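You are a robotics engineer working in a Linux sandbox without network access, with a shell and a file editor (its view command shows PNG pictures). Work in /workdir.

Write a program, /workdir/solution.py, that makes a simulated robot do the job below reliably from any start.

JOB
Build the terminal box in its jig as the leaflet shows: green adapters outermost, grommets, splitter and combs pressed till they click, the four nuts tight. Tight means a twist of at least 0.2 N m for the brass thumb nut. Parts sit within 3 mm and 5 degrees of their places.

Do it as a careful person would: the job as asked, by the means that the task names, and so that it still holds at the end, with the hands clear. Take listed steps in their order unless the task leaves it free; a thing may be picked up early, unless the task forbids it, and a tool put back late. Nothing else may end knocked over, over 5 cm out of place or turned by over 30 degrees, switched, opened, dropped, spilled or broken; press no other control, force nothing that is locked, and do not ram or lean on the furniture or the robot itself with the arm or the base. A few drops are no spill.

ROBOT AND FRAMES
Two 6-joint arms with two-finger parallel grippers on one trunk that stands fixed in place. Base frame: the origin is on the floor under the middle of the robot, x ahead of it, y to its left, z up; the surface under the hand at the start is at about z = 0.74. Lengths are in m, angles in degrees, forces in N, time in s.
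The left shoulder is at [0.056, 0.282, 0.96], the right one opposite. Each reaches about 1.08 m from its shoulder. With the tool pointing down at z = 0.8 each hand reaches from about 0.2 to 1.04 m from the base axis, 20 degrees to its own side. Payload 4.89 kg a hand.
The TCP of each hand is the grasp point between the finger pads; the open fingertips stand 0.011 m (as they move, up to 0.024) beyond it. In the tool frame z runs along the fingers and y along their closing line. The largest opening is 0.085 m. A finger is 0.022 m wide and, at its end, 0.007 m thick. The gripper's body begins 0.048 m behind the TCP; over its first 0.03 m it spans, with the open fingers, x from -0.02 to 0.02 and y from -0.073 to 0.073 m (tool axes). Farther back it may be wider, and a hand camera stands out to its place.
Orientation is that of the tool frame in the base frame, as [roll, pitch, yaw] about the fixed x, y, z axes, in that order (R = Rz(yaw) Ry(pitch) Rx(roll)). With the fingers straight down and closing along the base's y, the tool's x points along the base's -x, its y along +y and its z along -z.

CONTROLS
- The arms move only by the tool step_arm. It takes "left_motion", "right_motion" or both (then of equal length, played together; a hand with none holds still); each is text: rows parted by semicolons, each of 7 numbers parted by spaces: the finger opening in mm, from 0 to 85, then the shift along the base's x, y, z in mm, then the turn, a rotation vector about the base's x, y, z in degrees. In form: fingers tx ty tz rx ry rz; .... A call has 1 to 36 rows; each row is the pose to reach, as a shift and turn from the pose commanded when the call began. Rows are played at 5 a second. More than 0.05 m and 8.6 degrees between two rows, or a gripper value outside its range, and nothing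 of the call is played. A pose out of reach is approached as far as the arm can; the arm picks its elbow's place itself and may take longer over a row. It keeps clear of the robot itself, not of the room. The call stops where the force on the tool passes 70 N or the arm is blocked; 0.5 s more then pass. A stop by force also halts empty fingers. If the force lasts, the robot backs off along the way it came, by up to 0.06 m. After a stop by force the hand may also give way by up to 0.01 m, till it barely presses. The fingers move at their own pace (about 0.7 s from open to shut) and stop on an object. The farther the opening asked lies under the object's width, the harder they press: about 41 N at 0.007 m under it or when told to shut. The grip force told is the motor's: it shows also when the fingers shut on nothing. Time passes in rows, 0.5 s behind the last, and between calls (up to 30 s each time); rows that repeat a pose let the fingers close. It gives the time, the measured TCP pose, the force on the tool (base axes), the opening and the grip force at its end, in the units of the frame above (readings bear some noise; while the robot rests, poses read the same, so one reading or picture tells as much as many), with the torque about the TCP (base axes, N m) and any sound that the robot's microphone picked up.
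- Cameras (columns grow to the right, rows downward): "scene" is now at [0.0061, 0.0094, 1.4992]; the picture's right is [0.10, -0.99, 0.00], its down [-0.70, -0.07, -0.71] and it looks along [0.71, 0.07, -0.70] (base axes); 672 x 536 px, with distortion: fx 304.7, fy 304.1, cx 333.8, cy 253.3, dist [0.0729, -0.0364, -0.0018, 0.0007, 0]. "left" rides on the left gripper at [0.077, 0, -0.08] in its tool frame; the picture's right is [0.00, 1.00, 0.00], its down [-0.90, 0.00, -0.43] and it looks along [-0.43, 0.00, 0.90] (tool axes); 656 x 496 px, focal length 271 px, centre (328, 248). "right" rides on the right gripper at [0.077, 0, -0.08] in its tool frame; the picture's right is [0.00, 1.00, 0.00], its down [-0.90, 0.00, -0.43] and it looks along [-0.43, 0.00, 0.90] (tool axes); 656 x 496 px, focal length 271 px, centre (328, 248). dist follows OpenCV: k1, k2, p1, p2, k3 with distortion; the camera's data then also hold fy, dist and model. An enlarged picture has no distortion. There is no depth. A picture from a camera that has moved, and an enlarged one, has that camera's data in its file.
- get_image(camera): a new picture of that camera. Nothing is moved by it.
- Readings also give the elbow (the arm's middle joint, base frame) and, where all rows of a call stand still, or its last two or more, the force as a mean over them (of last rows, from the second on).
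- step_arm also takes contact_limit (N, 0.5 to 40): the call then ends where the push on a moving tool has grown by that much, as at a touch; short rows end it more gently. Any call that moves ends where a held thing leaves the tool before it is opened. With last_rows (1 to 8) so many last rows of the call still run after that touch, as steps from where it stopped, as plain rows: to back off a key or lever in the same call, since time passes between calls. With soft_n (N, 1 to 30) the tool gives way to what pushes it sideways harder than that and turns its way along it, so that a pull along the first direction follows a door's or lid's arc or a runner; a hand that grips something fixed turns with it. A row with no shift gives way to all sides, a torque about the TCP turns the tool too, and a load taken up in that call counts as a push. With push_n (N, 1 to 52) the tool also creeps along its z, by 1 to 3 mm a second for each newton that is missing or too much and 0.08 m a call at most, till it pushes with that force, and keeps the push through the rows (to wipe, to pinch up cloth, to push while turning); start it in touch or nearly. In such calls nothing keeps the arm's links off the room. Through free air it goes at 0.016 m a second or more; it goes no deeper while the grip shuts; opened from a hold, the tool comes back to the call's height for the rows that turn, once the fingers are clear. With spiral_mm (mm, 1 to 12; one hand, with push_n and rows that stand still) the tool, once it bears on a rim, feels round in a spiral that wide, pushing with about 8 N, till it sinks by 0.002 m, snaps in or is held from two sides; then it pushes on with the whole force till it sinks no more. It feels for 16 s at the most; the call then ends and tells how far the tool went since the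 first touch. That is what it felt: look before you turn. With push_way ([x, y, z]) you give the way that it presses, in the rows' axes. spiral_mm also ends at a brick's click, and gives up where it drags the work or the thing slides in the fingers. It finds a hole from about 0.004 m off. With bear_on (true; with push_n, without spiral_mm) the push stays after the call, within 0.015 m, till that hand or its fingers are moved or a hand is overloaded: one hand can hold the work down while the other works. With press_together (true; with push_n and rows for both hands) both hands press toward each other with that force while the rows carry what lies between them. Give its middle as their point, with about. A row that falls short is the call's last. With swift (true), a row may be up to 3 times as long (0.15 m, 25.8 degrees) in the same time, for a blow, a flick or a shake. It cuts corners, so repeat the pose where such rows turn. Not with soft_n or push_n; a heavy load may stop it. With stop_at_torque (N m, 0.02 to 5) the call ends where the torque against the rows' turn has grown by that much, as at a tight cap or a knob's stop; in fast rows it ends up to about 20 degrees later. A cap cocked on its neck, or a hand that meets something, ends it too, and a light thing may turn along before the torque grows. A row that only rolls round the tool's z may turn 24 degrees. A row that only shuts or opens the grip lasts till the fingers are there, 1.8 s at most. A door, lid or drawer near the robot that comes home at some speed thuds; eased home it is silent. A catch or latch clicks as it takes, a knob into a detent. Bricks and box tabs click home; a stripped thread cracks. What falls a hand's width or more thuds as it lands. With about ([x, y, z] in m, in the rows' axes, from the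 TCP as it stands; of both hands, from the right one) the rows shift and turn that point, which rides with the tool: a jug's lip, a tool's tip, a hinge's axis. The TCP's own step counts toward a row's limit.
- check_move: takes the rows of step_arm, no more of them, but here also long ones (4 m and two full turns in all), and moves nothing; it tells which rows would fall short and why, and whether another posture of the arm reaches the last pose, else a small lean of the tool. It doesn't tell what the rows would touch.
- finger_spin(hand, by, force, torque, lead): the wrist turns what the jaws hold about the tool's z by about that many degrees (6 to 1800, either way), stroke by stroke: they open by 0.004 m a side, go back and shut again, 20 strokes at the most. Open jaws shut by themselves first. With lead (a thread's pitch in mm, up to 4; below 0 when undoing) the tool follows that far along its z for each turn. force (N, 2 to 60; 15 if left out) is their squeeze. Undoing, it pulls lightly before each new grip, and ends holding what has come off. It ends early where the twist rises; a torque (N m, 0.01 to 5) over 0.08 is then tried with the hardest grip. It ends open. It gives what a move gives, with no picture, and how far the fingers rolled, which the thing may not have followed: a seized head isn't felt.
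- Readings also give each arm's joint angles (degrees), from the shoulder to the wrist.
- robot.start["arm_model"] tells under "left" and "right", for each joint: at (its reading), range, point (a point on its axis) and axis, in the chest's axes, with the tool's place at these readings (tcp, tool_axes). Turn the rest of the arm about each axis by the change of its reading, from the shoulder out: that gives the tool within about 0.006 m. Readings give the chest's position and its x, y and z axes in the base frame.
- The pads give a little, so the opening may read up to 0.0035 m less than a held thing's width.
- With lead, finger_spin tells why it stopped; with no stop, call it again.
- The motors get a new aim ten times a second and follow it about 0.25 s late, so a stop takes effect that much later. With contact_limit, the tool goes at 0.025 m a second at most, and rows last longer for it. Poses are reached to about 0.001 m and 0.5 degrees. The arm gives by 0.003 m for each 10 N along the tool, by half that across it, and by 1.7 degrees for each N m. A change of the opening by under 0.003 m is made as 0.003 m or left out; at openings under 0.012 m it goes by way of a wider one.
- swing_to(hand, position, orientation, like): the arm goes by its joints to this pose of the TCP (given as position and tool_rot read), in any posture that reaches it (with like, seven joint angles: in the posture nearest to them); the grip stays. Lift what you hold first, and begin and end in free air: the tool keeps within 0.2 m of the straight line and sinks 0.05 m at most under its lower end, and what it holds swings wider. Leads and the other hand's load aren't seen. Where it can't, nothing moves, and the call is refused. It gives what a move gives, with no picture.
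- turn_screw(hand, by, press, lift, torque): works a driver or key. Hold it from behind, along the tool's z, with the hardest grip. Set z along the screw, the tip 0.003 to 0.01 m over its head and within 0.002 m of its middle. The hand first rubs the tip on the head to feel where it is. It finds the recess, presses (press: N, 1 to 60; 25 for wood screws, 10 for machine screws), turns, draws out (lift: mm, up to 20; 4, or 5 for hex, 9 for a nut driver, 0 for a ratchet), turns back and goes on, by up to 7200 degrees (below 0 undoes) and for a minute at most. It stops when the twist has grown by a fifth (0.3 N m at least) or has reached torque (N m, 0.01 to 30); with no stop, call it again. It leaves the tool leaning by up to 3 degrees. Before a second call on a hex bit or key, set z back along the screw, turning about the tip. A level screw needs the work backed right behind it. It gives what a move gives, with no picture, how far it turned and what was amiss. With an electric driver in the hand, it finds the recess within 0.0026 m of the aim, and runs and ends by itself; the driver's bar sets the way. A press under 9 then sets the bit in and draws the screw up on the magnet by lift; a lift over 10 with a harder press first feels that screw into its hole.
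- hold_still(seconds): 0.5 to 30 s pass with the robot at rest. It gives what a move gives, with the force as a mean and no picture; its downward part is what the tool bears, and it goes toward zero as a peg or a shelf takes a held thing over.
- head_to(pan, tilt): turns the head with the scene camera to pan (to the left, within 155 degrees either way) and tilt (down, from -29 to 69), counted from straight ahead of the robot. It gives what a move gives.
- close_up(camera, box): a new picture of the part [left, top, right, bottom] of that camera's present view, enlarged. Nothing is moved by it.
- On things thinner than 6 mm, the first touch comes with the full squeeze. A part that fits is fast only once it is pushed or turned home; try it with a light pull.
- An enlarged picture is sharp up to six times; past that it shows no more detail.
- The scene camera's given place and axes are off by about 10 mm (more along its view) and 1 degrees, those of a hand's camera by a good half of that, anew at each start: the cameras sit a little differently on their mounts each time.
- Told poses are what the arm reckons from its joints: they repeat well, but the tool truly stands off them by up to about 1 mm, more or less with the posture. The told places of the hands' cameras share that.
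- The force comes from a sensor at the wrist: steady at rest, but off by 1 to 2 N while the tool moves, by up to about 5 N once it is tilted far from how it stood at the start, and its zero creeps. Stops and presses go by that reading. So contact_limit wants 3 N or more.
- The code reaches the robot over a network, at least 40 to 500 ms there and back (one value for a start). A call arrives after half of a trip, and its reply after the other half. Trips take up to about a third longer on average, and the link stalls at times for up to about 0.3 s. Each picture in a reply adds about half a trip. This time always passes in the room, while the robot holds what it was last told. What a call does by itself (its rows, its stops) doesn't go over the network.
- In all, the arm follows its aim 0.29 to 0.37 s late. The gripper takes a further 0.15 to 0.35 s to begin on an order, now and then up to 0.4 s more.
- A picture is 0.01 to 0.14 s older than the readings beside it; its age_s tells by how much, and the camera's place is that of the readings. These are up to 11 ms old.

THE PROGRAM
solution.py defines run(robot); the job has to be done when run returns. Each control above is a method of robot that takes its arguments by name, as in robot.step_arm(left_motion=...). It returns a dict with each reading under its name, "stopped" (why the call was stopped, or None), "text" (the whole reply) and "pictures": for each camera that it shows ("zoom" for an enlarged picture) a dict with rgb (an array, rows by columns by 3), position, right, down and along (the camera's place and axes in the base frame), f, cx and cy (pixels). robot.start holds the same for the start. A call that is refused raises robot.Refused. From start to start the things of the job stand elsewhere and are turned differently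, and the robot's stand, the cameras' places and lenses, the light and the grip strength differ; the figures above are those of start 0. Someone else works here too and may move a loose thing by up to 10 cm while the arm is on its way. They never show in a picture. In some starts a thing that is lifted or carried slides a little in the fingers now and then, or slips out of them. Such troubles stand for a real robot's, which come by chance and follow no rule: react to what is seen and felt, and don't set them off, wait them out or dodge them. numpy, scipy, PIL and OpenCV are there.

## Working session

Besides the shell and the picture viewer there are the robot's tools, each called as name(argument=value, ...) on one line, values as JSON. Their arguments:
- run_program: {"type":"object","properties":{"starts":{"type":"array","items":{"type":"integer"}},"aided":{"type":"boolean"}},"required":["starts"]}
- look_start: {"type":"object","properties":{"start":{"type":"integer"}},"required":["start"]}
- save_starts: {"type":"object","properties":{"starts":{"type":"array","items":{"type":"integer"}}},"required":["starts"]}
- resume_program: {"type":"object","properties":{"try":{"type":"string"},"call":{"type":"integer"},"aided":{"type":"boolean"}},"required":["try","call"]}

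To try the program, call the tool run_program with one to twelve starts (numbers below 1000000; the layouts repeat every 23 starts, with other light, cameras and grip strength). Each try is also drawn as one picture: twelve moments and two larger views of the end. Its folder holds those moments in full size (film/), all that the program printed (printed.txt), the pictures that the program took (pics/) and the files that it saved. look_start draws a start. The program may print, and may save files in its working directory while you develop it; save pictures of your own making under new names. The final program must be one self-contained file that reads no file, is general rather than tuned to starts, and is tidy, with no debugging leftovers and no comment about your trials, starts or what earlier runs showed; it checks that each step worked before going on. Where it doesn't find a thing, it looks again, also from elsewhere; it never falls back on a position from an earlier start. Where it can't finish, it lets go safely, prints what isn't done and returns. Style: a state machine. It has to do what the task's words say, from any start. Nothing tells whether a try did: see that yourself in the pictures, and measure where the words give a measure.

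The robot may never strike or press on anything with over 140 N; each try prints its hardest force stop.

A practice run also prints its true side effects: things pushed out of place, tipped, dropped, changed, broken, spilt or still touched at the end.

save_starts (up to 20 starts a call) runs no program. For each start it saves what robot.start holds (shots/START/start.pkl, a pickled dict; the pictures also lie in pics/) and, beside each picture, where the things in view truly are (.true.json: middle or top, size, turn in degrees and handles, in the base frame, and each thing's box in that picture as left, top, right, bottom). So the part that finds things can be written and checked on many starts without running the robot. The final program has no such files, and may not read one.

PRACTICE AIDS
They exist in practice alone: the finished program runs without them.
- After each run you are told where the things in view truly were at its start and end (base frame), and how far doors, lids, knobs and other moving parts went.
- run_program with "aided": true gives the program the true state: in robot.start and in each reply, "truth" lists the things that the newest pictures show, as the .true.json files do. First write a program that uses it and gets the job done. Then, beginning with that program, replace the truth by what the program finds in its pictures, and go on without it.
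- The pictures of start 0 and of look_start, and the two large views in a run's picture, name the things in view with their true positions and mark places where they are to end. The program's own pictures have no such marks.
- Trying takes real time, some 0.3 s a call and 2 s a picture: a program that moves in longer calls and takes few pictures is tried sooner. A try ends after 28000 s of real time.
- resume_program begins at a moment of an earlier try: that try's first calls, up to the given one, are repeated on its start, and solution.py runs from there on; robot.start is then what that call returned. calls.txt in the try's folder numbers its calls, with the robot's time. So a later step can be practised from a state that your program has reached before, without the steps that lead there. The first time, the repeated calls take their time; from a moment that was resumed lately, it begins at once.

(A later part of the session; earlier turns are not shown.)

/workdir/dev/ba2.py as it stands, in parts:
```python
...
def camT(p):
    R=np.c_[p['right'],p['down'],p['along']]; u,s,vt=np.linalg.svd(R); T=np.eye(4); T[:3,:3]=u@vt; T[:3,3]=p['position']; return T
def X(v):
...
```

```bash
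cd /workdir; mkdir -p src; cat > src/10_geometry.py <<'EOF'
# ---------------------------------------------------------------------------------------------------------------------
# Poses and solid models
# ---------------------------------------------------------------------------------------------------------------------

MM = 0.001
UP = np.array([0.0, 0.0, 1.0])


def shift(x=0.0, y=0.0, z=0.0):
    pose = np.eye(4)
    pose[:3, 3] = x, y, z
    return pose


def turn(axis, degrees):
    c, s = math.cos(math.radians(degrees)), math.sin(math.radians(degrees))
    i, j = {"x": (1, 2), "y": (2, 0), "z": (0, 1)}[axis]
    pose = np.eye(4)
    pose[i, i], pose[i, j], pose[j, i], pose[j, j] = c, -s, s, c
    return pose


def inverse(pose):
    back = np.eye(4)
    back[:3, :3] = pose[:3, :3].T
    back[:3, 3] = -back[:3, :3] @ pose[:3, 3]
    return back


def nudge(six):
    """The pose of a shift in mm and a rotation vector in degrees."""
    pose = shift(*(np.asarray(six[:3]) * MM))
    pose[:3, :3] = cv2.Rodrigues(np.radians(np.asarray(six[3:], float)))[0]
    return pose


def difference(pose, base):
    """The six numbers that nudge base into pose, in base's own axes."""
    step = inverse(base) @ pose
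    return np.r_[step[:3, 3] / MM, Rotation.from_matrix(step[:3, :3]).as_rotvec(degrees=True)]


def carry(pose, points):
    return np.asarray(points) @ pose[:3, :3].T + pose[:3, 3]


def heading(pose):
    return math.degrees(math.atan2(pose[1, 0], pose[0, 0]))


def wrap(degrees, period=360.0):
    return (degrees + period / 2) % period - period / 2


def ring(radius, count=24, x=0.0, y=0.0):
    angles = np.arange(count) * 2 * math.pi / count
    return np.c_[x + radius * np.cos(angles), y + radius * np.sin(angles)]


def outline(length, width, radius=0.0, x=0.0, y=0.0):
    """A rectangle, with rounded corners if a radius is given."""
    points = []
    for quarter, (sx, sy) in enumerate([(1, 1), (-1, 1), (-1, -1), (1, -1)]):
        angles = (quarter + np.linspace(0, 1, 5 if radius else 1)) * math.pi / 2
        points.append(np.c_[x + sx * (length / 2 - radius) + radius * np.cos(angles),
                            y + sy * (width / 2 - radius) + radius * np.sin(angles)])
    return np.vstack(points)


def level(polygon, z):
    return np.c_[polygon, np.full(len(polygon), float(z))]


def prism(polygon, low, high):
    return np.vstack([level(polygon, low), level(polygon, high)])


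def block(x0, x1, y0, y1, z0, z1, bevel=0.0):
    """The corners of a box whose upper and lower edges may be bevelled."""
    def layer(inset):
        return outline(abs(x1 - x0) - 2 * inset, abs(y1 - y0) - 2 * inset, 0, (x0 + x1) / 2, (y0 + y1) / 2)
    if not bevel:
        return prism(layer(0), z0, z1)
    return np.vstack([prism(layer(bevel), z0, z1), prism(layer(0), z0 + bevel, z1 - bevel)])


def rod(radius, z0, z1, bevel=0.0, x=0.0, y=0.0):
    """The corners of an upright cylinder whose upper edge may be bevelled."""
    return np.vstack([prism(ring(radius, 24, x, y), z0, z1 - bevel), level(ring(radius - bevel, 24, x, y), z1)])


class Shape:
    """Convex solids and lines drawn on upward faces, given in mm; kept in metres as points along their edges."""

    def __init__(self, solids, lines=(), spacing=1.5, creases=True):
        self.corners = np.vstack(solids) * MM
        self.spacing = spacing * MM
        edges, planes = [], []
        for number, corners in enumerate(solids):
            hull = ConvexHull(corners * MM)
            planes.append(np.unique(hull.equations.round(7), axis=0))
            for face, neighbours in enumerate(hull.neighbors):
                for far, other in enumerate(neighbours):
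                    one, two = hull.equations[face, :3], hull.equations[other, :3]
                    if face < other and one @ two < 0.9999:
                        a, b = hull.points[np.delete(hull.simplices[face], far)]
                        edges.append((a, b, one, two, creases and one @ two < 0.8, number))
        for line in lines:
            edges += [(a * MM, b * MM, UP, UP, True, -1) for a, b in zip(line, np.roll(line, -1, axis=0))]
        self.planes = np.vstack(planes)
        self.first_plane = np.cumsum([0] + [len(p) for p in planes[:-1]])
        rows = []
        for index, (a, b, one, two, crease, number) in enumerate(edges):
            length = np.linalg.norm(b - a)
            count = max(1, round(length / self.spacing))
            rows += [np.r_[a + (b - a) * (k + 0.5) / count, (b - a) / length, one, two, crease, number,
                           length / count / self.spacing, index] for k in range(count)]
        rows = np.array(rows)
        outside = np.maximum.reduceat(rows[:, :3] @ self.planes[:, :3].T + self.planes[:, 3], self.first_plane, axis=1)
        own = rows[:, 13:14] == np.arange(len(solids))
        rows = rows[(rows[:, 13] < 0) | np.all((outside > 2e-5) | own, axis=1)]
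        self.points, self.tangents, self.one, self.two = (rows[:, k:k + 3] for k in (0, 3, 6, 9))
        self.crease, self.share, self.edge = rows[:, 12] > 0, rows[:, 14], rows[:, 15].astype(int)

    def hides(self, eye, points, margin=0.0):
        """Which of the points are hidden from the eye by this shape, grown by the margin."""
        normals, offsets = self.planes[:, :3], self.planes[:, 3] - margin + 5e-5
        at_eye = normals @ eye + offsets
        rise = points @ normals.T + offsets - at_eye
        where = -at_eye / np.where(np.abs(rise) < 1e-12, 1e-12, rise)
        enters = np.maximum.reduceat(np.where(rise < -1e-12, where, 0.0), self.first_plane, axis=1)
        leaves = np.minimum.reduceat(np.where(rise < -1e-12, 1.0, where), self.first_plane, axis=1)
        return np.any(np.maximum(enters, 0.0) < np.minimum(leaves, 1.0), axis=1)

    def facing(self, eye):
        """The numbers of the edge points that show from the eye."""
        toward = eye - self.points
        one, two = (self.one * toward).sum(1) > 0, (self.two * toward).sum(1) > 0
        chosen = np.flatnonzero((one != two) | (one & two & self.crease))
        return chosen[~self.hides(eye, self.points[chosen])]
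EOF
cat > src/20_vision.py <<'EOF'
# ---------------------------------------------------------------------------------------------------------------------
# Fitting models to the edges in pictures
# ---------------------------------------------------------------------------------------------------------------------

class Picture:
    """A picture with its lens, and the pose and opening of the hand that took it."""

    def __init__(self, data, tool, opening):
        self.rgb, self.tool, self.opening = data["rgb"], tool, opening
        self.focal, self.centre = data["f"], np.array([data["cx"], data["cy"]]) - 0.5
        self.size = np.array(self.rgb.shape[1::-1])
        self.smooth = cv2.GaussianBlur(np.sqrt(self.rgb.astype(np.float32) + 4) * 16, (0, 0), 0.8)

    def pixels(self, points):
        """Where points given in the camera's frame appear."""
        return points[..., :2] / np.maximum(points[..., 2:], 1e-3) * self.focal + self.centre

    def rays(self, pixels):
        return np.c_[(np.asarray(pixels, float) - self.centre) / self.focal, np.ones(len(pixels))]

    def shows(self, pixels, border=3):
        return np.all((pixels > border) & (pixels < self.size - 1 - border), axis=-1)

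    def steps(self, pixels, normals, reach):
        """The strength of the colour step at half-pixel offsets along each normal."""
        offsets = np.arange(-2 * reach - 1, 2 * reach + 2) / 2
        profile = 0.0
        for aside in (-1.5, 0.0, 1.5):
            middle = pixels + aside * normals[:, ::-1] * [1, -1]
            spots = (middle[:, None] + offsets[:, None] * normals[:, None]).astype(np.float32)
            profile = profile + cv2.remap(self.smooth, spots, None, cv2.INTER_CUBIC, borderMode=cv2.BORDER_REPLICATE) / 3
        return offsets[1:-1], np.linalg.norm(profile[:, 2:] - profile[:, :-2], axis=2) / math.sqrt(3)


class Sight:
    """One shape in one picture. pose(x) is its pose in the camera's frame; screens are (shape, pose) that may hide it."""

    def __init__(self, picture, shape, pose, screens=()):
        self.picture, self.shape, self.pose, self.screens = picture, shape, pose, screens

    def choose(self, x):
        pose = self.pose(x)
        chosen = self.shape.facing(inverse(pose)[:3, 3])
        seen = carry(pose, self.shape.points[chosen])
        keep = self.picture.shows(self.picture.pixels(seen)) & (seen[:, 2] > 0.02)
        for screen, screen_pose in self.screens:
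            back = inverse(screen_pose)
            keep[keep] = ~screen.hides(back[:3, 3], carry(back, seen[keep]))
        self.chosen = chosen[keep]

    def project(self, x):
        return self.picture.pixels(carry(self.pose(x), self.shape.points[self.chosen]))

    def measure(self, x, reach_mm):
        """Per edge point: pixel, normal, offset to the likeliest edge in pixels, its clarity, and pixels per mm."""
        pose, picture = self.pose(x), self.picture
        seen = carry(pose, self.shape.points[self.chosen])
        pixels = picture.pixels(seen)
        along = picture.pixels(seen + self.shape.tangents[self.chosen] @ pose[:3, :3].T * MM) - pixels
        scale = picture.focal * MM / seen[:, 2]
        length = np.linalg.norm(along, axis=1) + 1e-9
        normals = along[:, ::-1] * [1, -1] / length[:, None]
        reach = np.maximum(reach_mm * scale, 1.5)
        offsets, strength = picture.steps(pixels, normals, int(np.clip(1.5 * np.median(reach), 3, 60)))
        before, here, after = strength[:, :-2], strength[:, 1:-1], strength[:, 2:]
        clarity = here ** 2 / (here ** 2 + 4.0 ** 2)
        score = ((here > before) & (here >= after)) * clarity * here ** 0.5
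        best = np.argmax(score * np.exp(-(offsets[1:-1] / reach[:, None]) ** 2), axis=1)
        rows = np.arange(len(best))
        before, here, after = before[rows, best], here[rows, best], after[rows, best]
        offset = offsets[1:-1][best] + 0.25 * np.clip((after - before) / (2 * here - before - after + 1e-6), -1, 1)
        weight = self.shape.share[self.chosen] * np.minimum(1.0, length / scale)
        return pixels, normals, offset, clarity[rows, best] * (score[rows, best] > 0), weight, scale


Fit = namedtuple("Fit", "x support seen doubt")


def fit(sights, spread, reaches=(4, 2, 1, 0.5), start=None):
    """Finds the numbers x, each expected within its spread of zero, that lay the shapes' edges on the pictures' edges.

    support is the share of the visible edges that were found, seen their length in mm, doubt the error of each number.
    """
    spread = np.asarray(spread, float)
    free = np.flatnonzero(spread > 0)
    x = np.zeros(len(spread)) if start is None else np.array(start, float)
    prior = np.diag(spread[free] ** -2.0)
    normal, found, total = prior, 0.0, 0.0
    for reach in reaches:
        for sight in sights:
            sight.choose(x)
        for _ in range(3):
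            normal, pull, found, total = prior.copy(), -prior @ x[free], 0.0, 0.0
            for sight in sights:
                if not len(sight.chosen):
                    continue
                pixels, normals, offset, clarity, weight, scale = sight.measure(x, reach)
                slopes = np.array([((sight.project(x + 0.01 * np.eye(len(x))[k]) - pixels) * normals).sum(1) / 0.01
                                   for k in free]).T
                weight = weight * sight.shape.spacing / MM
                noise = np.hypot(0.5, 0.2 * scale)
                trust = weight * clarity / noise ** 2 / 4 / (1 + (offset / np.maximum(0.4 * reach * scale, 0.5)) ** 2)
                normal += slopes.T @ (slopes * trust[:, None])
                pull += slopes.T @ (trust * offset)
                found += weight @ (clarity * (np.abs(offset) < np.maximum(0.45 * scale, 0.9)))
                total += weight.sum()
            x[free] += np.linalg.solve(normal, pull)
    doubt = np.zeros(len(x))
    doubt[free] = np.sqrt(np.diag(np.linalg.inv(normal)))
    return Fit(x, found / max(total, 1e-9), total, doubt)
EOF
cat > src/00_head.py <<'EOF'
import math
from collections import namedtuple

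import cv2
import numpy as np
from scipy.spatial import ConvexHull
from scipy.spatial.transform import Rotation

EOF
cat > dev/common.py <<'EOF'
import pickle,glob,sys
for f in ['00_head','10_geometry','20_vision']: exec(open(f'/workdir/src/{f}.py').read())
np.set_printoptions(suppress=True,linewidth=200,precision=3)
N=np.eye(4); N[:3,:3]=np.array([[0,-0.90255,-0.43058],[1,0,0],[0,-0.43058,0.90255]]); N[:3,3]=[0.077,0,-0.08]
def camT(p):
    R=np.c_[p['right'],p['down'],p['along']]; u,s,vt=np.linalg.svd(R); T=np.eye(4); T[:3,:3]=u@vt; T[:3,3]=p['position']; return T
def load(path):
    L=pickle.load(open(path,'rb')); out=[]
    for l in L:
        p=Picture(l['pic'],l['tool'],l['opening']); p.cam=camT(l['pic']); p.tag=l['tag']; p.hand=l['hand']; out.append(p)
    return out
def draw(sights,x,scale=2):
    im=cv2.resize(sights[0].picture.rgb[:,:,::-1],None,fx=scale,fy=scale,interpolation=cv2.INTER_CUBIC)
    for s in sights:
        s.choose(x)
        for u,v in (s.project(x)+0.5)*scale-0.5: cv2.circle(im,(int(u*16),int(v*16)),14,(255,0,255),-1,cv2.LINE_AA,4)
    return im
def mont(ims,cols,out='/workdir/v/a.png'):
    h=max(i.shape[0] for i in ims); w=max(i.shape[1] for i in ims); rows=(len(ims)+cols-1)//cols
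    M=np.zeros((rows*h,cols*w,3),np.uint8)
    for k,i in enumerate(ims): M[k//cols*h:k//cols*h+i.shape[0],k%cols*w:k%cols*w+i.shape[1]]=i
    cv2.imwrite(out,M)
def ortho(p,Tco,z,x0,x1,y0,y1,res):
    """x to the right, y up; mm in the object's frame"""
    K=np.array([[p.focal,0,p.centre[0]],[0,p.focal,p.centre[1]],[0,0,1]])
    A=np.array([[res,0,x0],[0,-res,y1],[0,0,z],[0,0,1000]])/1000
    return cv2.warpPerspective(p.rgb[:,:,::-1],K@(Tco@A)[:3],(int((x1-x0)/res),int((y1-y0)/res)),flags=cv2.INTER_CUBIC|cv2.WARP_INVERSE_MAP,borderMode=cv2.BORDER_CONSTANT)
def grid(im,x0,x1,y0,y1,res,step=10):
    im=im.copy(); o=im.copy()
    for x in np.arange(np.ceil(x0/step)*step,x1,step):
        u=int(round((x-x0)/res)); cv2.line(o,(u,0),(u,im.shape[0]),(0,0,255),1); cv2.putText(im,'%d'%x,(u+2,12),0,0.4,(0,0,200),1)
    for y in np.arange(np.ceil(y0/step)*step,y1,step):
        v=int(round((y1-y)/res)); cv2.line(o,(0,v),(im.shape[1],v),(0,0,255),1); cv2.putText(im,'%d'%y,(2,v-2),0,0.4,(0,0,200),1)
    return cv2.addWeighted(im,0.75,o,0.25,0)
EOF
cat > dev/cal0.py <<'EOF'
exec(open('/workdir/dev/common.py').read())
A=load('runs/004_start0/log.pkl'); B=load('runs/005_start0/log.pkl')
yel=Shape([prism(outline(112,56,6),0,12)],[level(ring(3.5,16,s*46,0),12) for s in(-1,1)]+[level(outline(80,50),12)],2)
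lid=Shape([prism(outline(112,56,6),0,8)],[level(ring(3.5,16,s*46,0),8) for s in(-1,1)],2)
cov=Shape([prism(outline(208,138,5),0,8)],[],3)
objs=[(yel,shift(.758,.355,.74)@turn('z',-88),B[11:15]+A[0:1]+A[30:31]),(lid,shift(.958,.044,.74)@turn('z',-56),B[15:18]+A[15:16]+A[25:26]+A[30:31]),(cov,shift(.91,.355,.74)@turn('z',-93),B[18:22])]
for mode in('tool','cam'):
  S=[]
  for k,(sh,T,ps) in enumerate(objs):
    for p in ps:
        C=p.tool@N if mode=='tool' else p.cam
        S.append(Sight(p,sh,lambda x,C=C,T=T,k=k: inverse(C@nudge(x[:6]))@T@nudge([x[6+3*k],x[7+3*k],x[15],0,0,x[8+3*k]])))
  r=fit(S,[5,5,5,1,1,1]+[2,2,1]*3+[0.01],(8,6,4,2,1,0.5),start=[2,0,0,.55,-.25,.8]+[0]*10)
  print(mode,r)
mont([draw([s],r.x,0.8) for s in S[:4]+S[6:9]+S[12:14]],3)
EOF
python3 dev/cal0.py
```

```text
tool Fit(x=array([ 2.511,  0.969,  6.089,  0.727, -0.265,  0.512,  0.133,  1.337, -0.298,  0.7  , -0.038,  0.186,  0.596,  1.016, -0.109, -0.008]), support=np.float64(0.8727235949306559), seen=np.float64(9948.60915894226), doubt=array([0.058, 0.053, 0.034, 0.012, 0.012, 0.008, 0.024, 0.022, 0.029, 0.031, 0.025, 0.039, 0.029, 0.029, 0.022, 0.01 ]))
cam Fit(x=array([ 2.673,  0.986,  5.921,  0.716, -0.265,  0.422,  0.344,  2.009, -0.218,  1.164,  0.651,  0.163,  0.612,  1.874, -0.082, -0.007]), support=np.float64(0.8799000748141531), seen=np.float64(9948.37386058203), doubt=array([0.059, 0.052, 0.034, 0.012, 0.012, 0.008, 0.026, 0.022, 0.029, 0.028, 0.026, 0.039, 0.029, 0.027, 0.022, 0.01 ]))
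```

View /workdir/v/a.png

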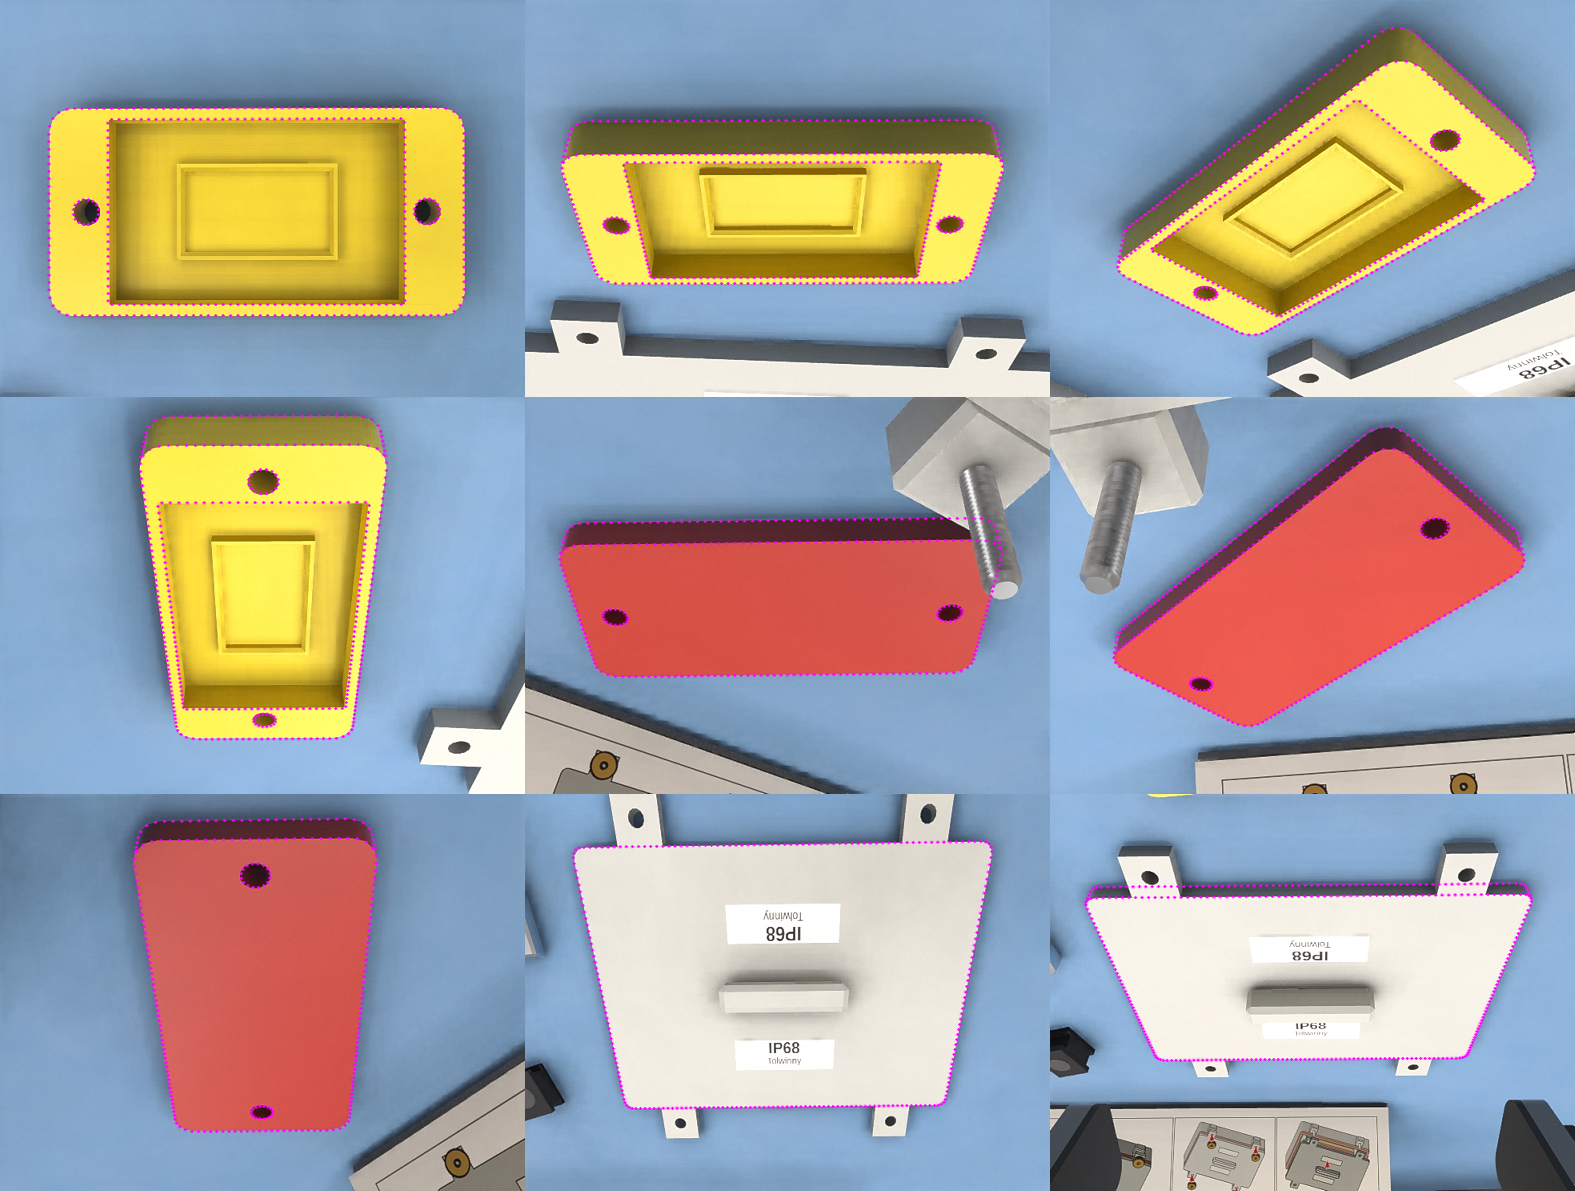

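```bash
cd /workdir; cat > dev/cal1.py <<'EOF'
exec(open('/workdir/dev/common.py').read())
A=load('runs/004_start0/log.pkl')
M=nudge([2.67,0.99,5.92,0.716,-0.265,0.42])
# housing frame: x to the robot's right (adapter end), y away from the robot
T0=shift(.799,.116,.74)@turn('z',-89)
for z in (50,):
  ims=[]
  for k in (0,3,5,6):
    acc=None
    for p in A[k*5:k*5+5]:
        o=ortho(p,inverse(p.cam@M)@T0,z,-125,125,-100,100,0.3)
        acc=o if acc is None else np.where(cv2.erode((o.sum(2)>0).astype(np.uint8),np.ones((5,5)))[...,None]>0,o,acc)
    ims.append(grid(acc,-125,125,-100,100,0.3,20))
  mont(ims,2)
EOF
python3 dev/cal1.py
```

```text
(no output)
```

View /workdir/v/a.png

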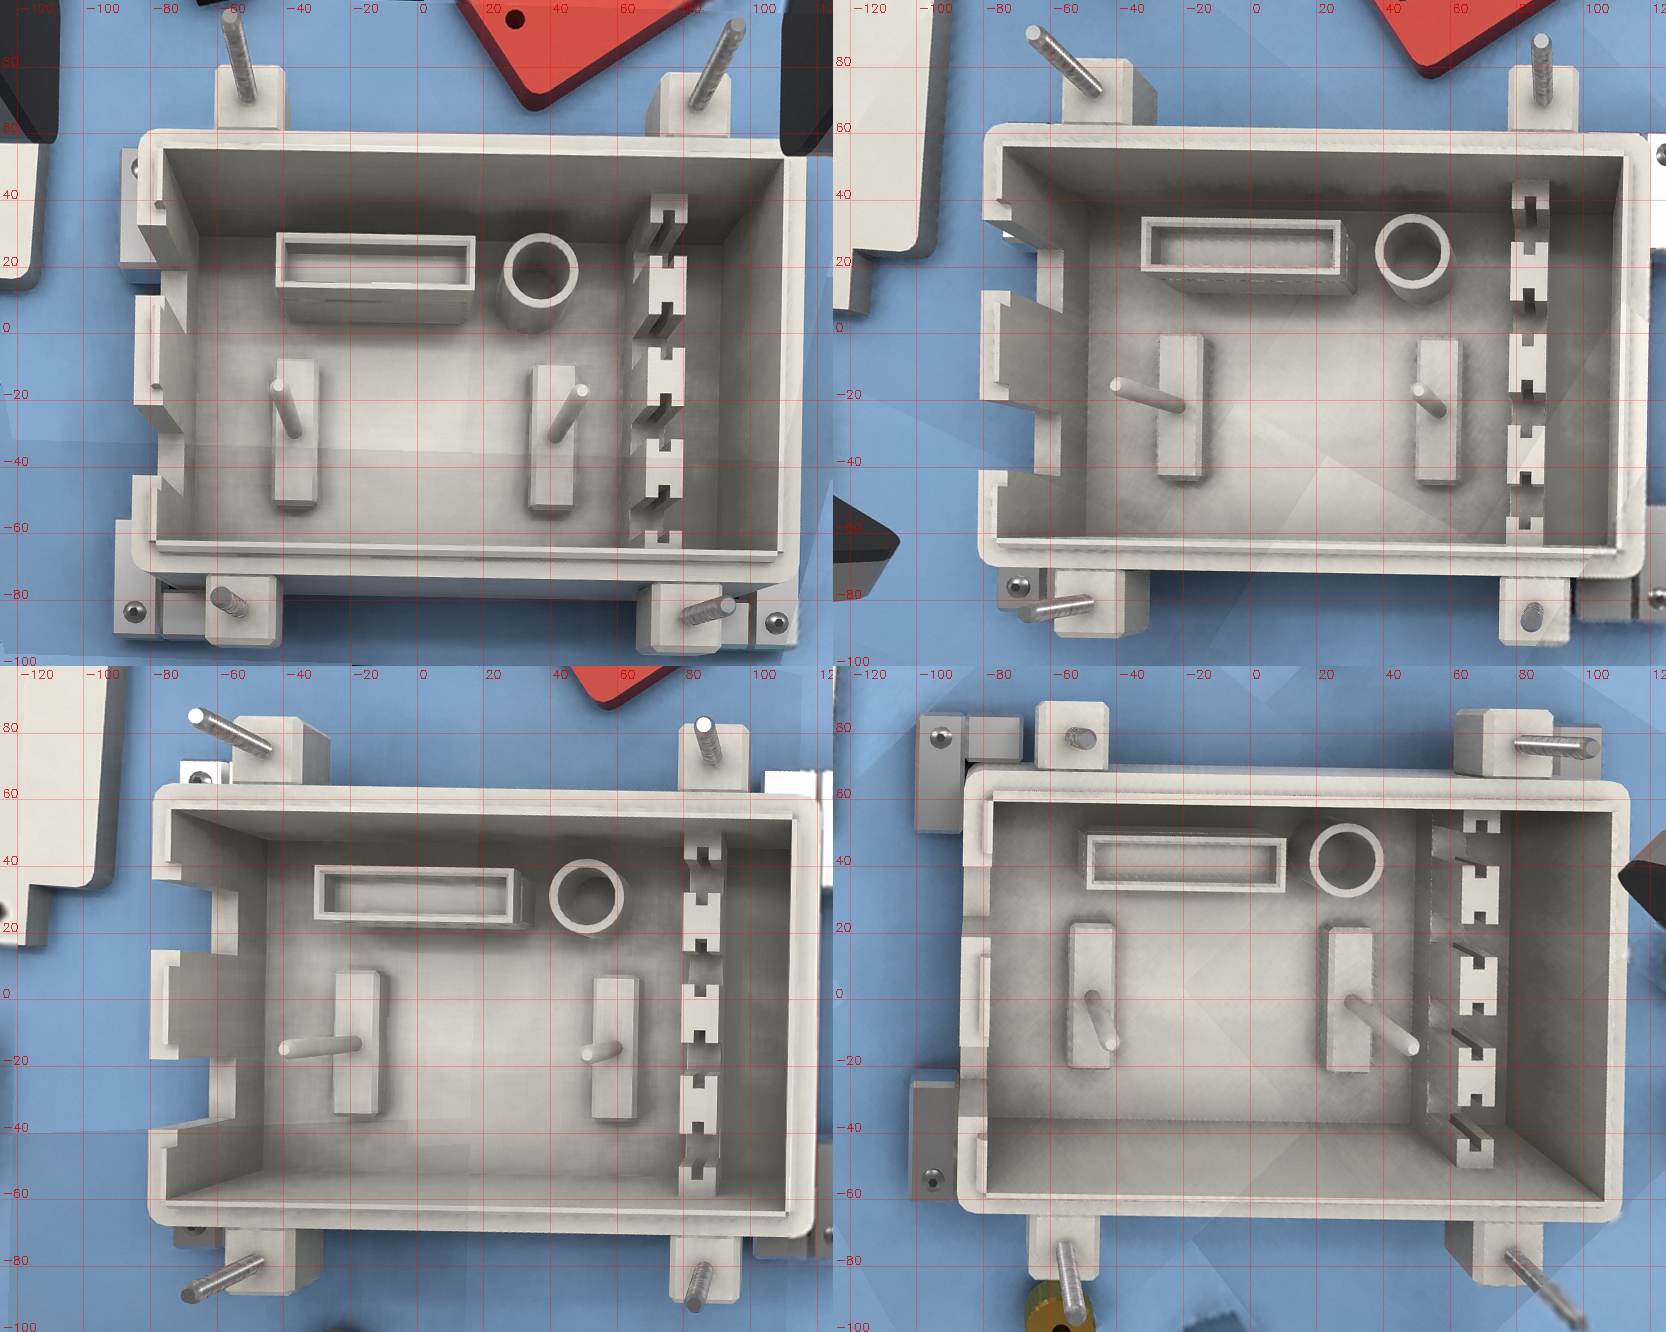

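```bash
cd /workdir; cat > dev/tri.py <<'EOF'
exec(open('/workdir/dev/common.py').read())
A=load('runs/004_start0/log.pkl')
M=nudge([2.67,0.99,5.92,0.716,-0.265,0.42])
T0=shift(.799,.116,.74)@turn('z',-89)
T1=T0@nudge([15.5,-3,0,0,0,-0.9])
def tri(name,pts):
    # pts: pixel coords in the 2x2 montage
    Aa=np.zeros((3,3));b=np.zeros(3); rs=[]
    for u,v in pts:
        k=(0,3,5,6)[int(u//833)+2*int(v//666)]
        P=np.array([-125+(u%833)*.3,100-(v%666)*.3,50]); c=(inverse(T0)@A[k*5].cam@M)[:3,3]*1000
        d=(P-c)/np.linalg.norm(P-c); Q=np.eye(3)-np.outer(d,d); Aa+=Q;b+=Q@P; rs.append((Q,P))
    X=np.linalg.solve(Aa,b)
    print(name,(carry(inverse(T1)@T0,X/1000)*1000).round(1),np.round([np.linalg.norm(Q@(X-P)) for Q,P in rs],1))
tri('pinL tip',[(277,385),(1115,384),(284,1049),(1111,1044)])
tri('pinR tip',[(583,390),(1418,389),(587,1054),(1413,1048)])
tri('pinL base',[(294,432),(1179,405),(355,1044),(1092,997)])
tri('ring',[(541,270),(1412,251),(587,896),(1346,860)])
tri('cradle TL',[(277,233),(1141,217),(315,866),(1087,836)])
tri('cradle BR',[(474,290),(1340,273),(513,922),(1285,891)])
tri('stud TL',[(230,17),(1033,33),(196,716),(1073,737)])
tri('stud TR',[(738,27),(1541,41),(704,724),(1591,748)])
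tri('stud BL',[(219,596),(1025,614),(188,1296),(1076,1316)])
tri('stud base TL',[(251,97),(1098,91),(266,749),(1090,738)])
tri('post mid TL',[(648,347),(1510,334),(682,983),(1461,955)])
tri('post mid BR',[(684,407),(1546,394),(718,1043),(1496,1016)])
tri('notch mid top outer',[(136,295),(982,290),(151,950),(963,936)])
tri('notch mid bottom outer',[(134,405),(980,400),(150,1059),(961,1046)])
tri('notch floor',[(160,432),(1036,415),(210,1060),(960,1079)])
tri('lip inner TL',[(163,148),(1003,146),(172,810),(993,801)])
tri('lip inner BR',[(777,551),(1616,547),(785,1211),(1604,1202)])
tri('floor TL',[(199,236),(1090,207),(267,838)])
tri('rest TL',[(277,359),(1160,334),(336,969),(1071,927)])
tri('rest BR',[(573,510),(1458,484),(635,1119),(1367,1072)])
EOF
python3 dev/tri.py
```

```text
pinL tip [-56.9 -12.6  47.8] [0.6 0.1 0.4 0.5]
pinR tip [ 35.1 -12.6  47.6] [0.2 0.3 0.4 0.4]
pinL base [-56.9 -12.7  10.6] [0.4 0.2 0.5 0.4]
ring [27.2 39.3 21.3] [0.3 0.3 0.4 0.3]
cradle TL [-61.7  46.9  26.9] [0.2 0.3 0.4 0.3]
cradle BR [ 4.2 29.5 26.4] [0.2 0.1 0.4 0.5]
stud TL [-70.5  81.2  65.6] [1.4 0.1 0.5 1.2]
stud TR [71.2 80.1 67.2] [0.2 0.2 0.1 0.1]
stud BL [-69.  -79.9  67.1] [0.7 0.5 0.5 0.8]
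stud base TL [-66.   79.   43.9] [1.9 0.6 0.3 2.5]
post mid TL [61.2  9.9 29.1] [0.2 0.5 0.3 0.6]
post mid BR [73.3 -9.7 29.1] [0.3 0.4 0.2 0.3]
notch mid top outer [-102.5   17.3   41.8] [0.4 0.2 0.5 0.8]
notch mid bottom outer [-102.5  -16.9   41.7] [0.4 0.3 0.2 0.6]
notch floor [-97.1 -22.3  31.2] [ 1.4  4.4  5.8 10.1]
lip inner TL [-93.6  60.1  45.7] [0.3 0.1 0.6 0.5]
lip inner BR [ 95.9 -59.8  45.3] [0.1 0.2 0.5 0.3]
floor TL [-94.1  60.5   3.5] [0.2 0.4 0.3]
rest TL [-64.   12.7  10.7] [0.4 0.3 0.5 0.6]
rest BR [ 42.3 -38.5   8.7] [0.2 0.4 0.1 0.1]
```

```bash
cd /workdir; cat > dev/edges.py <<'EOF'
def edge_report(sights,x,reach=1.2,minlen=5,sel=None):
    sh=sights[0].shape; acc={}
    for s in sights:
        s.choose(x)
        if not len(s.chosen): continue
        px,nr,off,cl,w,sc=s.measure(x,reach)
        pose=s.pose(x); P=sh.points[s.chosen]
        J=np.stack([((s.picture.pixels(carry(pose,P+e*1e-4))-px)*nr).sum(1)/0.1 for e in np.eye(3)],1)
        for e in np.unique(sh.edge[s.chosen]):
            m=(sh.edge[s.chosen]==e)&(cl>0.5)
            if m.sum()>=2: acc.setdefault(e,[]).append((np.median(J[m]/sc[m,None],0),np.median(off[m]/sc[m]),m.sum()))
    for e,v in acc.items():
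        m=sh.edge==e; P=sh.points[m]*1000; t=sh.tangents[m][0]
        if len(P)*sh.spacing*1000<minlen or len(v)<3: continue
        c=P.mean(0)
        if sel and not sel(c): continue
        J=np.array([a[0] for a in v]); o=np.array([a[1] for a in v]); w=np.ones(len(o))
        for _ in range(10):
            d=np.linalg.solve(J.T@(J*w[:,None])+0.01*np.eye(3),J.T@(w*o)); r=o-J@d; w=1/(1+(r/0.15)**2)
        ax=np.argmax(np.abs(t))
        if abs(t[ax])<0.99: continue
        print('xyz'[ax],c.round(1),'->',(c+d).round(2),len(v),'%.2f'%np.median(np.abs(r)))
EOF
cat > dev/house.py <<'EOF'
exec(open('/workdir/dev/common.py').read()); exec(open('dev/edges.py').read())
A=load('runs/004_start0/log.pkl')
M=nudge([2.67,0.99,5.92,0.716,-0.265,0.42])
T1=shift(.799,.116,.74)@turn('z',-89)@nudge([16.5,-3,0,0,0,-0.9])
sol=[block(-98,98,60,68,0,42),block(-98,98,-68,-60,0,42),block(95,103,-63,63,0,42),block(-103,-95,-63,63,0,18)]
sol+=[block(-103,-95,a,b,18,42) for a,b in((-63,-41),(-17,17),(41,63))]
sol+=[block(-95,95,60,62.5,42,45.5),block(-95,95,-62.5,-60,42,45.5),block(95,97.5,-60,60,42,45.5)]
sol+=[block(-95,95,-60,60,0,3)]
sol+=[rod(3,10,48,1,x,-13) for x in(-58,34)]+[block(x-7.5,x+7.5,-38,12,3,10) for x in(-58,34)]
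sol+=[rod(3,40,67,1,x,y) for x in(-70,70) for y in(-80,80)]
sol+=[block(-63,3,29.5,47,3,26.7),rod(12,3,21,0,26,39)]
sol+=[block(60,72,y-10,y+10,3,29) for y in(-30,0,30)]+[block(60,72,50,60,3,29),block(60,72,-60,-50,3,29)]
H=Shape(sol,[level(outline(61,12.6,0,-30,38.2),26.7),level(ring(9.5,24,26,39),21)],2)
Z=[p for k,p in enumerate(A) if k%5]
def mk(p,k): return Sight(p,H,lambda x: inverse(p.cam@M@nudge(x[:6]))@nudge(np.r_[x[9+3*k:12+3*k],0,0,0])@T1@nudge([x[6],x[7],0,0,0,x[8]]))
S=[mk(p,k//4) for k,p in enumerate(Z)]
r=fit(S,[1,1,0.1,.2,.2,.2,2,2,1]+[0.2]*24,(2,1,0.5))
print(r.x[:9],r.x[9:].reshape(-1,3).T,r.support)
edge_report(S,r.x)
pickle.dump([s.pose(r.x) for s in S],open('dev/hposes.pkl','wb'))
mont([draw([s],r.x,1.2) for s in [S[i] for i in (14,15,21,26)]],2)
EOF
time python3 dev/house.py
```

```text
[-0.785  0.993  0.424  0.184  0.106  0.111 -0.145 -0.218 -0.158] [[-0.425 -1.088  0.218  0.53  -0.025  0.321  0.264  0.203]
 [ 0.173 -0.197  0.444  0.046 -0.158  0.187 -0.479 -0.014]
 [ 1.217  1.181  0.714 -0.13  -0.692 -0.215 -0.527 -0.362]] 0.5264065543216507
x [  0. -68.   0.] -> [  0.   -68.11   0.19] 4 0.01
x [  0. -68.  42.] -> [  0.   -68.49  42.51] 16 0.24
y [103.   0.  42.] -> [104.04  -0.    41.11] 14 0.13
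x [  0.  -60.   45.5] -> [ -0.   -59.92  45.33] 16 0.06
x [ -0.  -62.5  45.5] -> [ -0.   -62.04  44.47] 16 0.13
y [97.5 -0.  45.5] -> [97.57  0.   45.44] 14 0.63
y [95.  -0.  45.5] -> [94.95  0.   45.12] 16 0.05
z [26.5 12.   6.5] -> [26.82 12.5   6.5 ] 15 0.26
x [34. 12. 10.] -> [34.   11.65 12.2 ] 17 0.08
z [ 41.5 -38.    6.5] -> [ 41.91 -36.91   6.5 ] 6 0.09
y [ 41.5 -13.   10. ] -> [ 41.99 -13.     9.16] 16 0.18
y [ 26.5 -13.   10. ] -> [ 26.04 -13.     9.97] 18 0.08
x [ 34. -38.  10.] -> [ 34.   -37.42  11.23] 14 0.07
y [ 3.  38.2 26.7] -> [ 3.23 38.25 26.97] 25 0.04
z [ 3.  29.5 14.8] -> [ 3.06 29.37 14.85] 20 0.20
x [-30.   29.5  26.7] -> [-30.    29.    27.05] 31 0.03
z [37.6 35.9 12. ] -> [37.53 34.75 12.  ] 4 0.04
z [14.4 42.1 12. ] -> [13.83 42.69 12.  ] 7 0.03
x [ 66. -20.  29.] -> [ 66.   -20.14  30.26] 16 0.18
z [ 60. -20.  16.] -> [ 59.83 -19.93  16.  ] 14 0.10
y [ 60. -30.  29.] -> [ 59.94 -30.    29.37] 16 0.06
z [ 60. -40.  16.] -> [ 59.61 -39.17  16.  ] 11 0.11
y [ 72. -30.  29.] -> [ 72.1  -30.    29.27] 15 0.06
z [ 72. -40.  16.] -> [ 71.68 -38.83  16.  ] 7 0.05
x [ 66. -40.  29.] -> [ 66.   -39.4   29.77] 10 0.08
x [66. 10. 29.] -> [66.    9.66 30.18] 16 0.07
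z [60. 10. 16.] -> [59.73  9.68 16.  ] 12 0.08
y [60.  0. 29.] -> [59.94 -0.   29.4 ] 16 0.05
z [ 60. -10.  16.] -> [59.8 -9.3 16. ] 13 0.13
y [72.  0. 29.] -> [72.09  0.   29.3 ] 16 0.04
z [ 72. -10.  16.] -> [71.86 -8.76 16.  ] 10 0.09
x [ 66. -10.  29.] -> [66.   -9.44 30.16] 16 0.09
z [60. 40. 16.] -> [59.8  39.61 16.  ] 11 0.09
y [60. 30. 29.] -> [59.93 30.   29.43] 16 0.05
z [60. 20. 16.] -> [59.81 20.59 16.  ] 15 0.13
y [72. 30. 29.] -> [72.1  30.   29.36] 15 0.05
z [72. 20. 16.] -> [71.99 20.99 16.  ] 12 0.05
x [66. 20. 29.] -> [66.   20.45 30.04] 16 0.06
x [ 66. -50.  29.] -> [ 66.   -49.95  30.14] 8 0.19
z [ 60. -50.  16.] -> [ 59.49 -49.99  16.  ] 8 0.18
y [ 60. -55.  29.] -> [ 59.93 -55.    29.31] 7 0.07
y [ 72. -55.  29.] -> [ 72.06 -55.    29.29] 8 0.08
x [-30.   31.9  26.7] -> [-30.    31.7   26.06] 30 0.08
y [ 0.5 38.2 26.7] -> [ 0.46 38.2  25.92] 24 0.08
z [-98. -68.  21.] -> [-96.88 -68.95  21.  ] 4 0.16
y [-95.   0.  18.] -> [-94.38   0.    17.78] 16 0.13
y [-103.    0.   18.] -> [-103.49   -0.     17.8 ] 14 0.17
z [-95. -41.  30.] -> [-94.89 -40.68  30.  ] 5 0.05
y [-103.  -52.   42.] -> [-103.39  -52.     41.81] 10 0.21
y [-95. -50.  42.] -> [-94.83 -50.    43.57] 11 0.52
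z [-95.  17.  30.] -> [-94.14  17.04  30.  ] 10 0.24
x [-99.  17.  42.] -> [-99.    17.12  42.25] 16 0.07
z [-95. -17.  30.] -> [-94.2  -16.63  30.  ] 12 0.24
y [-95.   0.  42.] -> [-95.44  -0.    40.62] 16 0.18
z [-103.  -17.   30.] -> [-102.95  -17.04   30.  ] 9 0.07
y [-103.    0.   42.] -> [-103.33    0.     41.94] 16 0.16
x [-99. -17.  42.] -> [-99.   -16.87  42.33] 16 0.11
z [-55.1 -12.2  28.5] -> [-54.76 -10.89  28.5 ] 4 0.04
z [-50.5  12.    6.5] -> [-50.65  12.18   6.5 ] 11 0.21
x [-58.  12.  10.] -> [-58.    12.55   8.2 ] 18 0.12
y [-50.5 -13.   10. ] -> [-49.99 -13.     9.58] 21 0.12
y [-65.5 -13.   10. ] -> [-65.4  -13.     9.72] 17 0.03
x [-58. -38.  10.] -> [-58.   -37.44  11.29] 15 0.07
z [-71.5 -82.6  53. ] -> [-72.1 -81.   53. ] 3 0.16
z [-68.5 -77.4  53. ] -> [-68.33 -76.55  53.  ] 3 0.03
y [-63.   38.2  26.7] -> [-62.63  38.25  27.01] 18 0.13
z [-63.   29.5  14.8] -> [-62.49  29.7   14.85] 15 0.14
y [-60.5  38.2  26.7] -> [-60.2   38.2   25.76] 18 0.11
x [ 0. 68. 42.] -> [-0.   68.97 41.93] 17 0.07
x [ 0.  62.5 45.5] -> [ 0.   62.75 43.68] 23 0.11
x [-0.  60.  45.5] -> [ 0.   59.82 45.94] 24 0.08
x [-30.   47.   26.7] -> [-30.    47.11  27.03] 24 0.04
x [66. 40. 29.] -> [66.   39.61 30.  ] 14 0.04
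y [60. 55. 29.] -> [59.92 55.   29.41] 10 0.06
z [60. 50. 16.] -> [59.96 50.51 16.  ] 13 0.07
y [72. 55. 29.] -> [72.12 55.   29.24] 10 0.06
z [72. 50. 16.] -> [71.74 50.43 16.  ] 9 0.08
x [66. 50. 29.] -> [66.   50.34 29.89] 11 0.14
x [-30.   44.5  26.7] -> [-30.    44.38  25.93] 26 0.03
y [-103.   52.   42.] -> [-103.3    52.     42.02] 14 0.11
z [-103.   41.   30.] -> [-103.15   40.03   30.  ] 9 0.19
y [-95.  50.  42.] -> [-94.79  50.    43.11] 9 0.62
z [-95.  41.  30.] -> [-95.01  41.54  30.  ] 8 0.07
x [-99.  41.  42.] -> [-99.    39.4   41.68] 3 0.01
z [-103.  -63.    9.] -> [-102.7   -64.06    9.  ] 3 0.03
z [-103.  -63.   30.] -> [-103.86  -62.51   30.  ] 3 0.02
z [-60.9 -13.8  28.5] -> [-59.91 -15.97  28.5 ] 4 0.17
z [ 33.2 -10.1  28.5] -> [ 32.55 -10.16  28.5 ] 4 0.12
z [ 34.8 -15.9  28.5] -> [ 35.92 -15.4   28.5 ] 4 0.09
z [ 26.5 -38.    6.5] -> [ 26.12 -37.15   6.5 ] 10 0.16
z [ 72. -50.  16.] -> [ 71.97 -50.33  16.  ] 7 0.04
y [-103.    0.    0.] -> [-103.41    0.     -0.91] 4 0.01
z [-103.  -41.   30.] -> [-104.06  -41.     30.  ] 6 0.04
z [-103.   17.   30.] -> [-104.01   17.07   30.  ] 8 0.03
z [-65.5  12.    6.5] -> [-64.77  12.63   6.5 ] 7 0.23
z [-50.5 -38.    6.5] -> [-50.3  -37.48   6.5 ] 8 0.04
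z [-63.   47.   14.8] -> [-62.74  45.35  14.85] 5 0.03
z [-103.   63.    9.] -> [-103.46   62.44    9.  ] 3 0.02
z [41.5 12.   6.5] -> [40.79 12.26  6.5 ] 8 0.15
z [ 3.  47.  14.8] -> [ 3.4  46.35 14.85] 10 0.16
z [ 72. -20.  16.] -> [ 72.06 -20.45  16.  ] 10 0.05
z [72. 10. 16.] -> [71.93  9.64 16.  ] 8 0.04
z [72. 40. 16.] -> [71.91 38.59 16.  ] 7 0.02
z [-58.8 -15.9  28.5] -> [-59.01 -15.68  28.5 ] 4 0.01
z [-65.5 -38.    6.5] -> [-65.77 -37.11   6.5 ] 4 0.05
z [-58.  -10.   28.5] -> [-57.77  -9.94  28.5 ] 4 0.02
x [ 0. 68.  0.] -> [ 0.   69.24  0.26] 4 0.04
real	0m4.375s
user	0m8.031s
sys	0m0.233s
```

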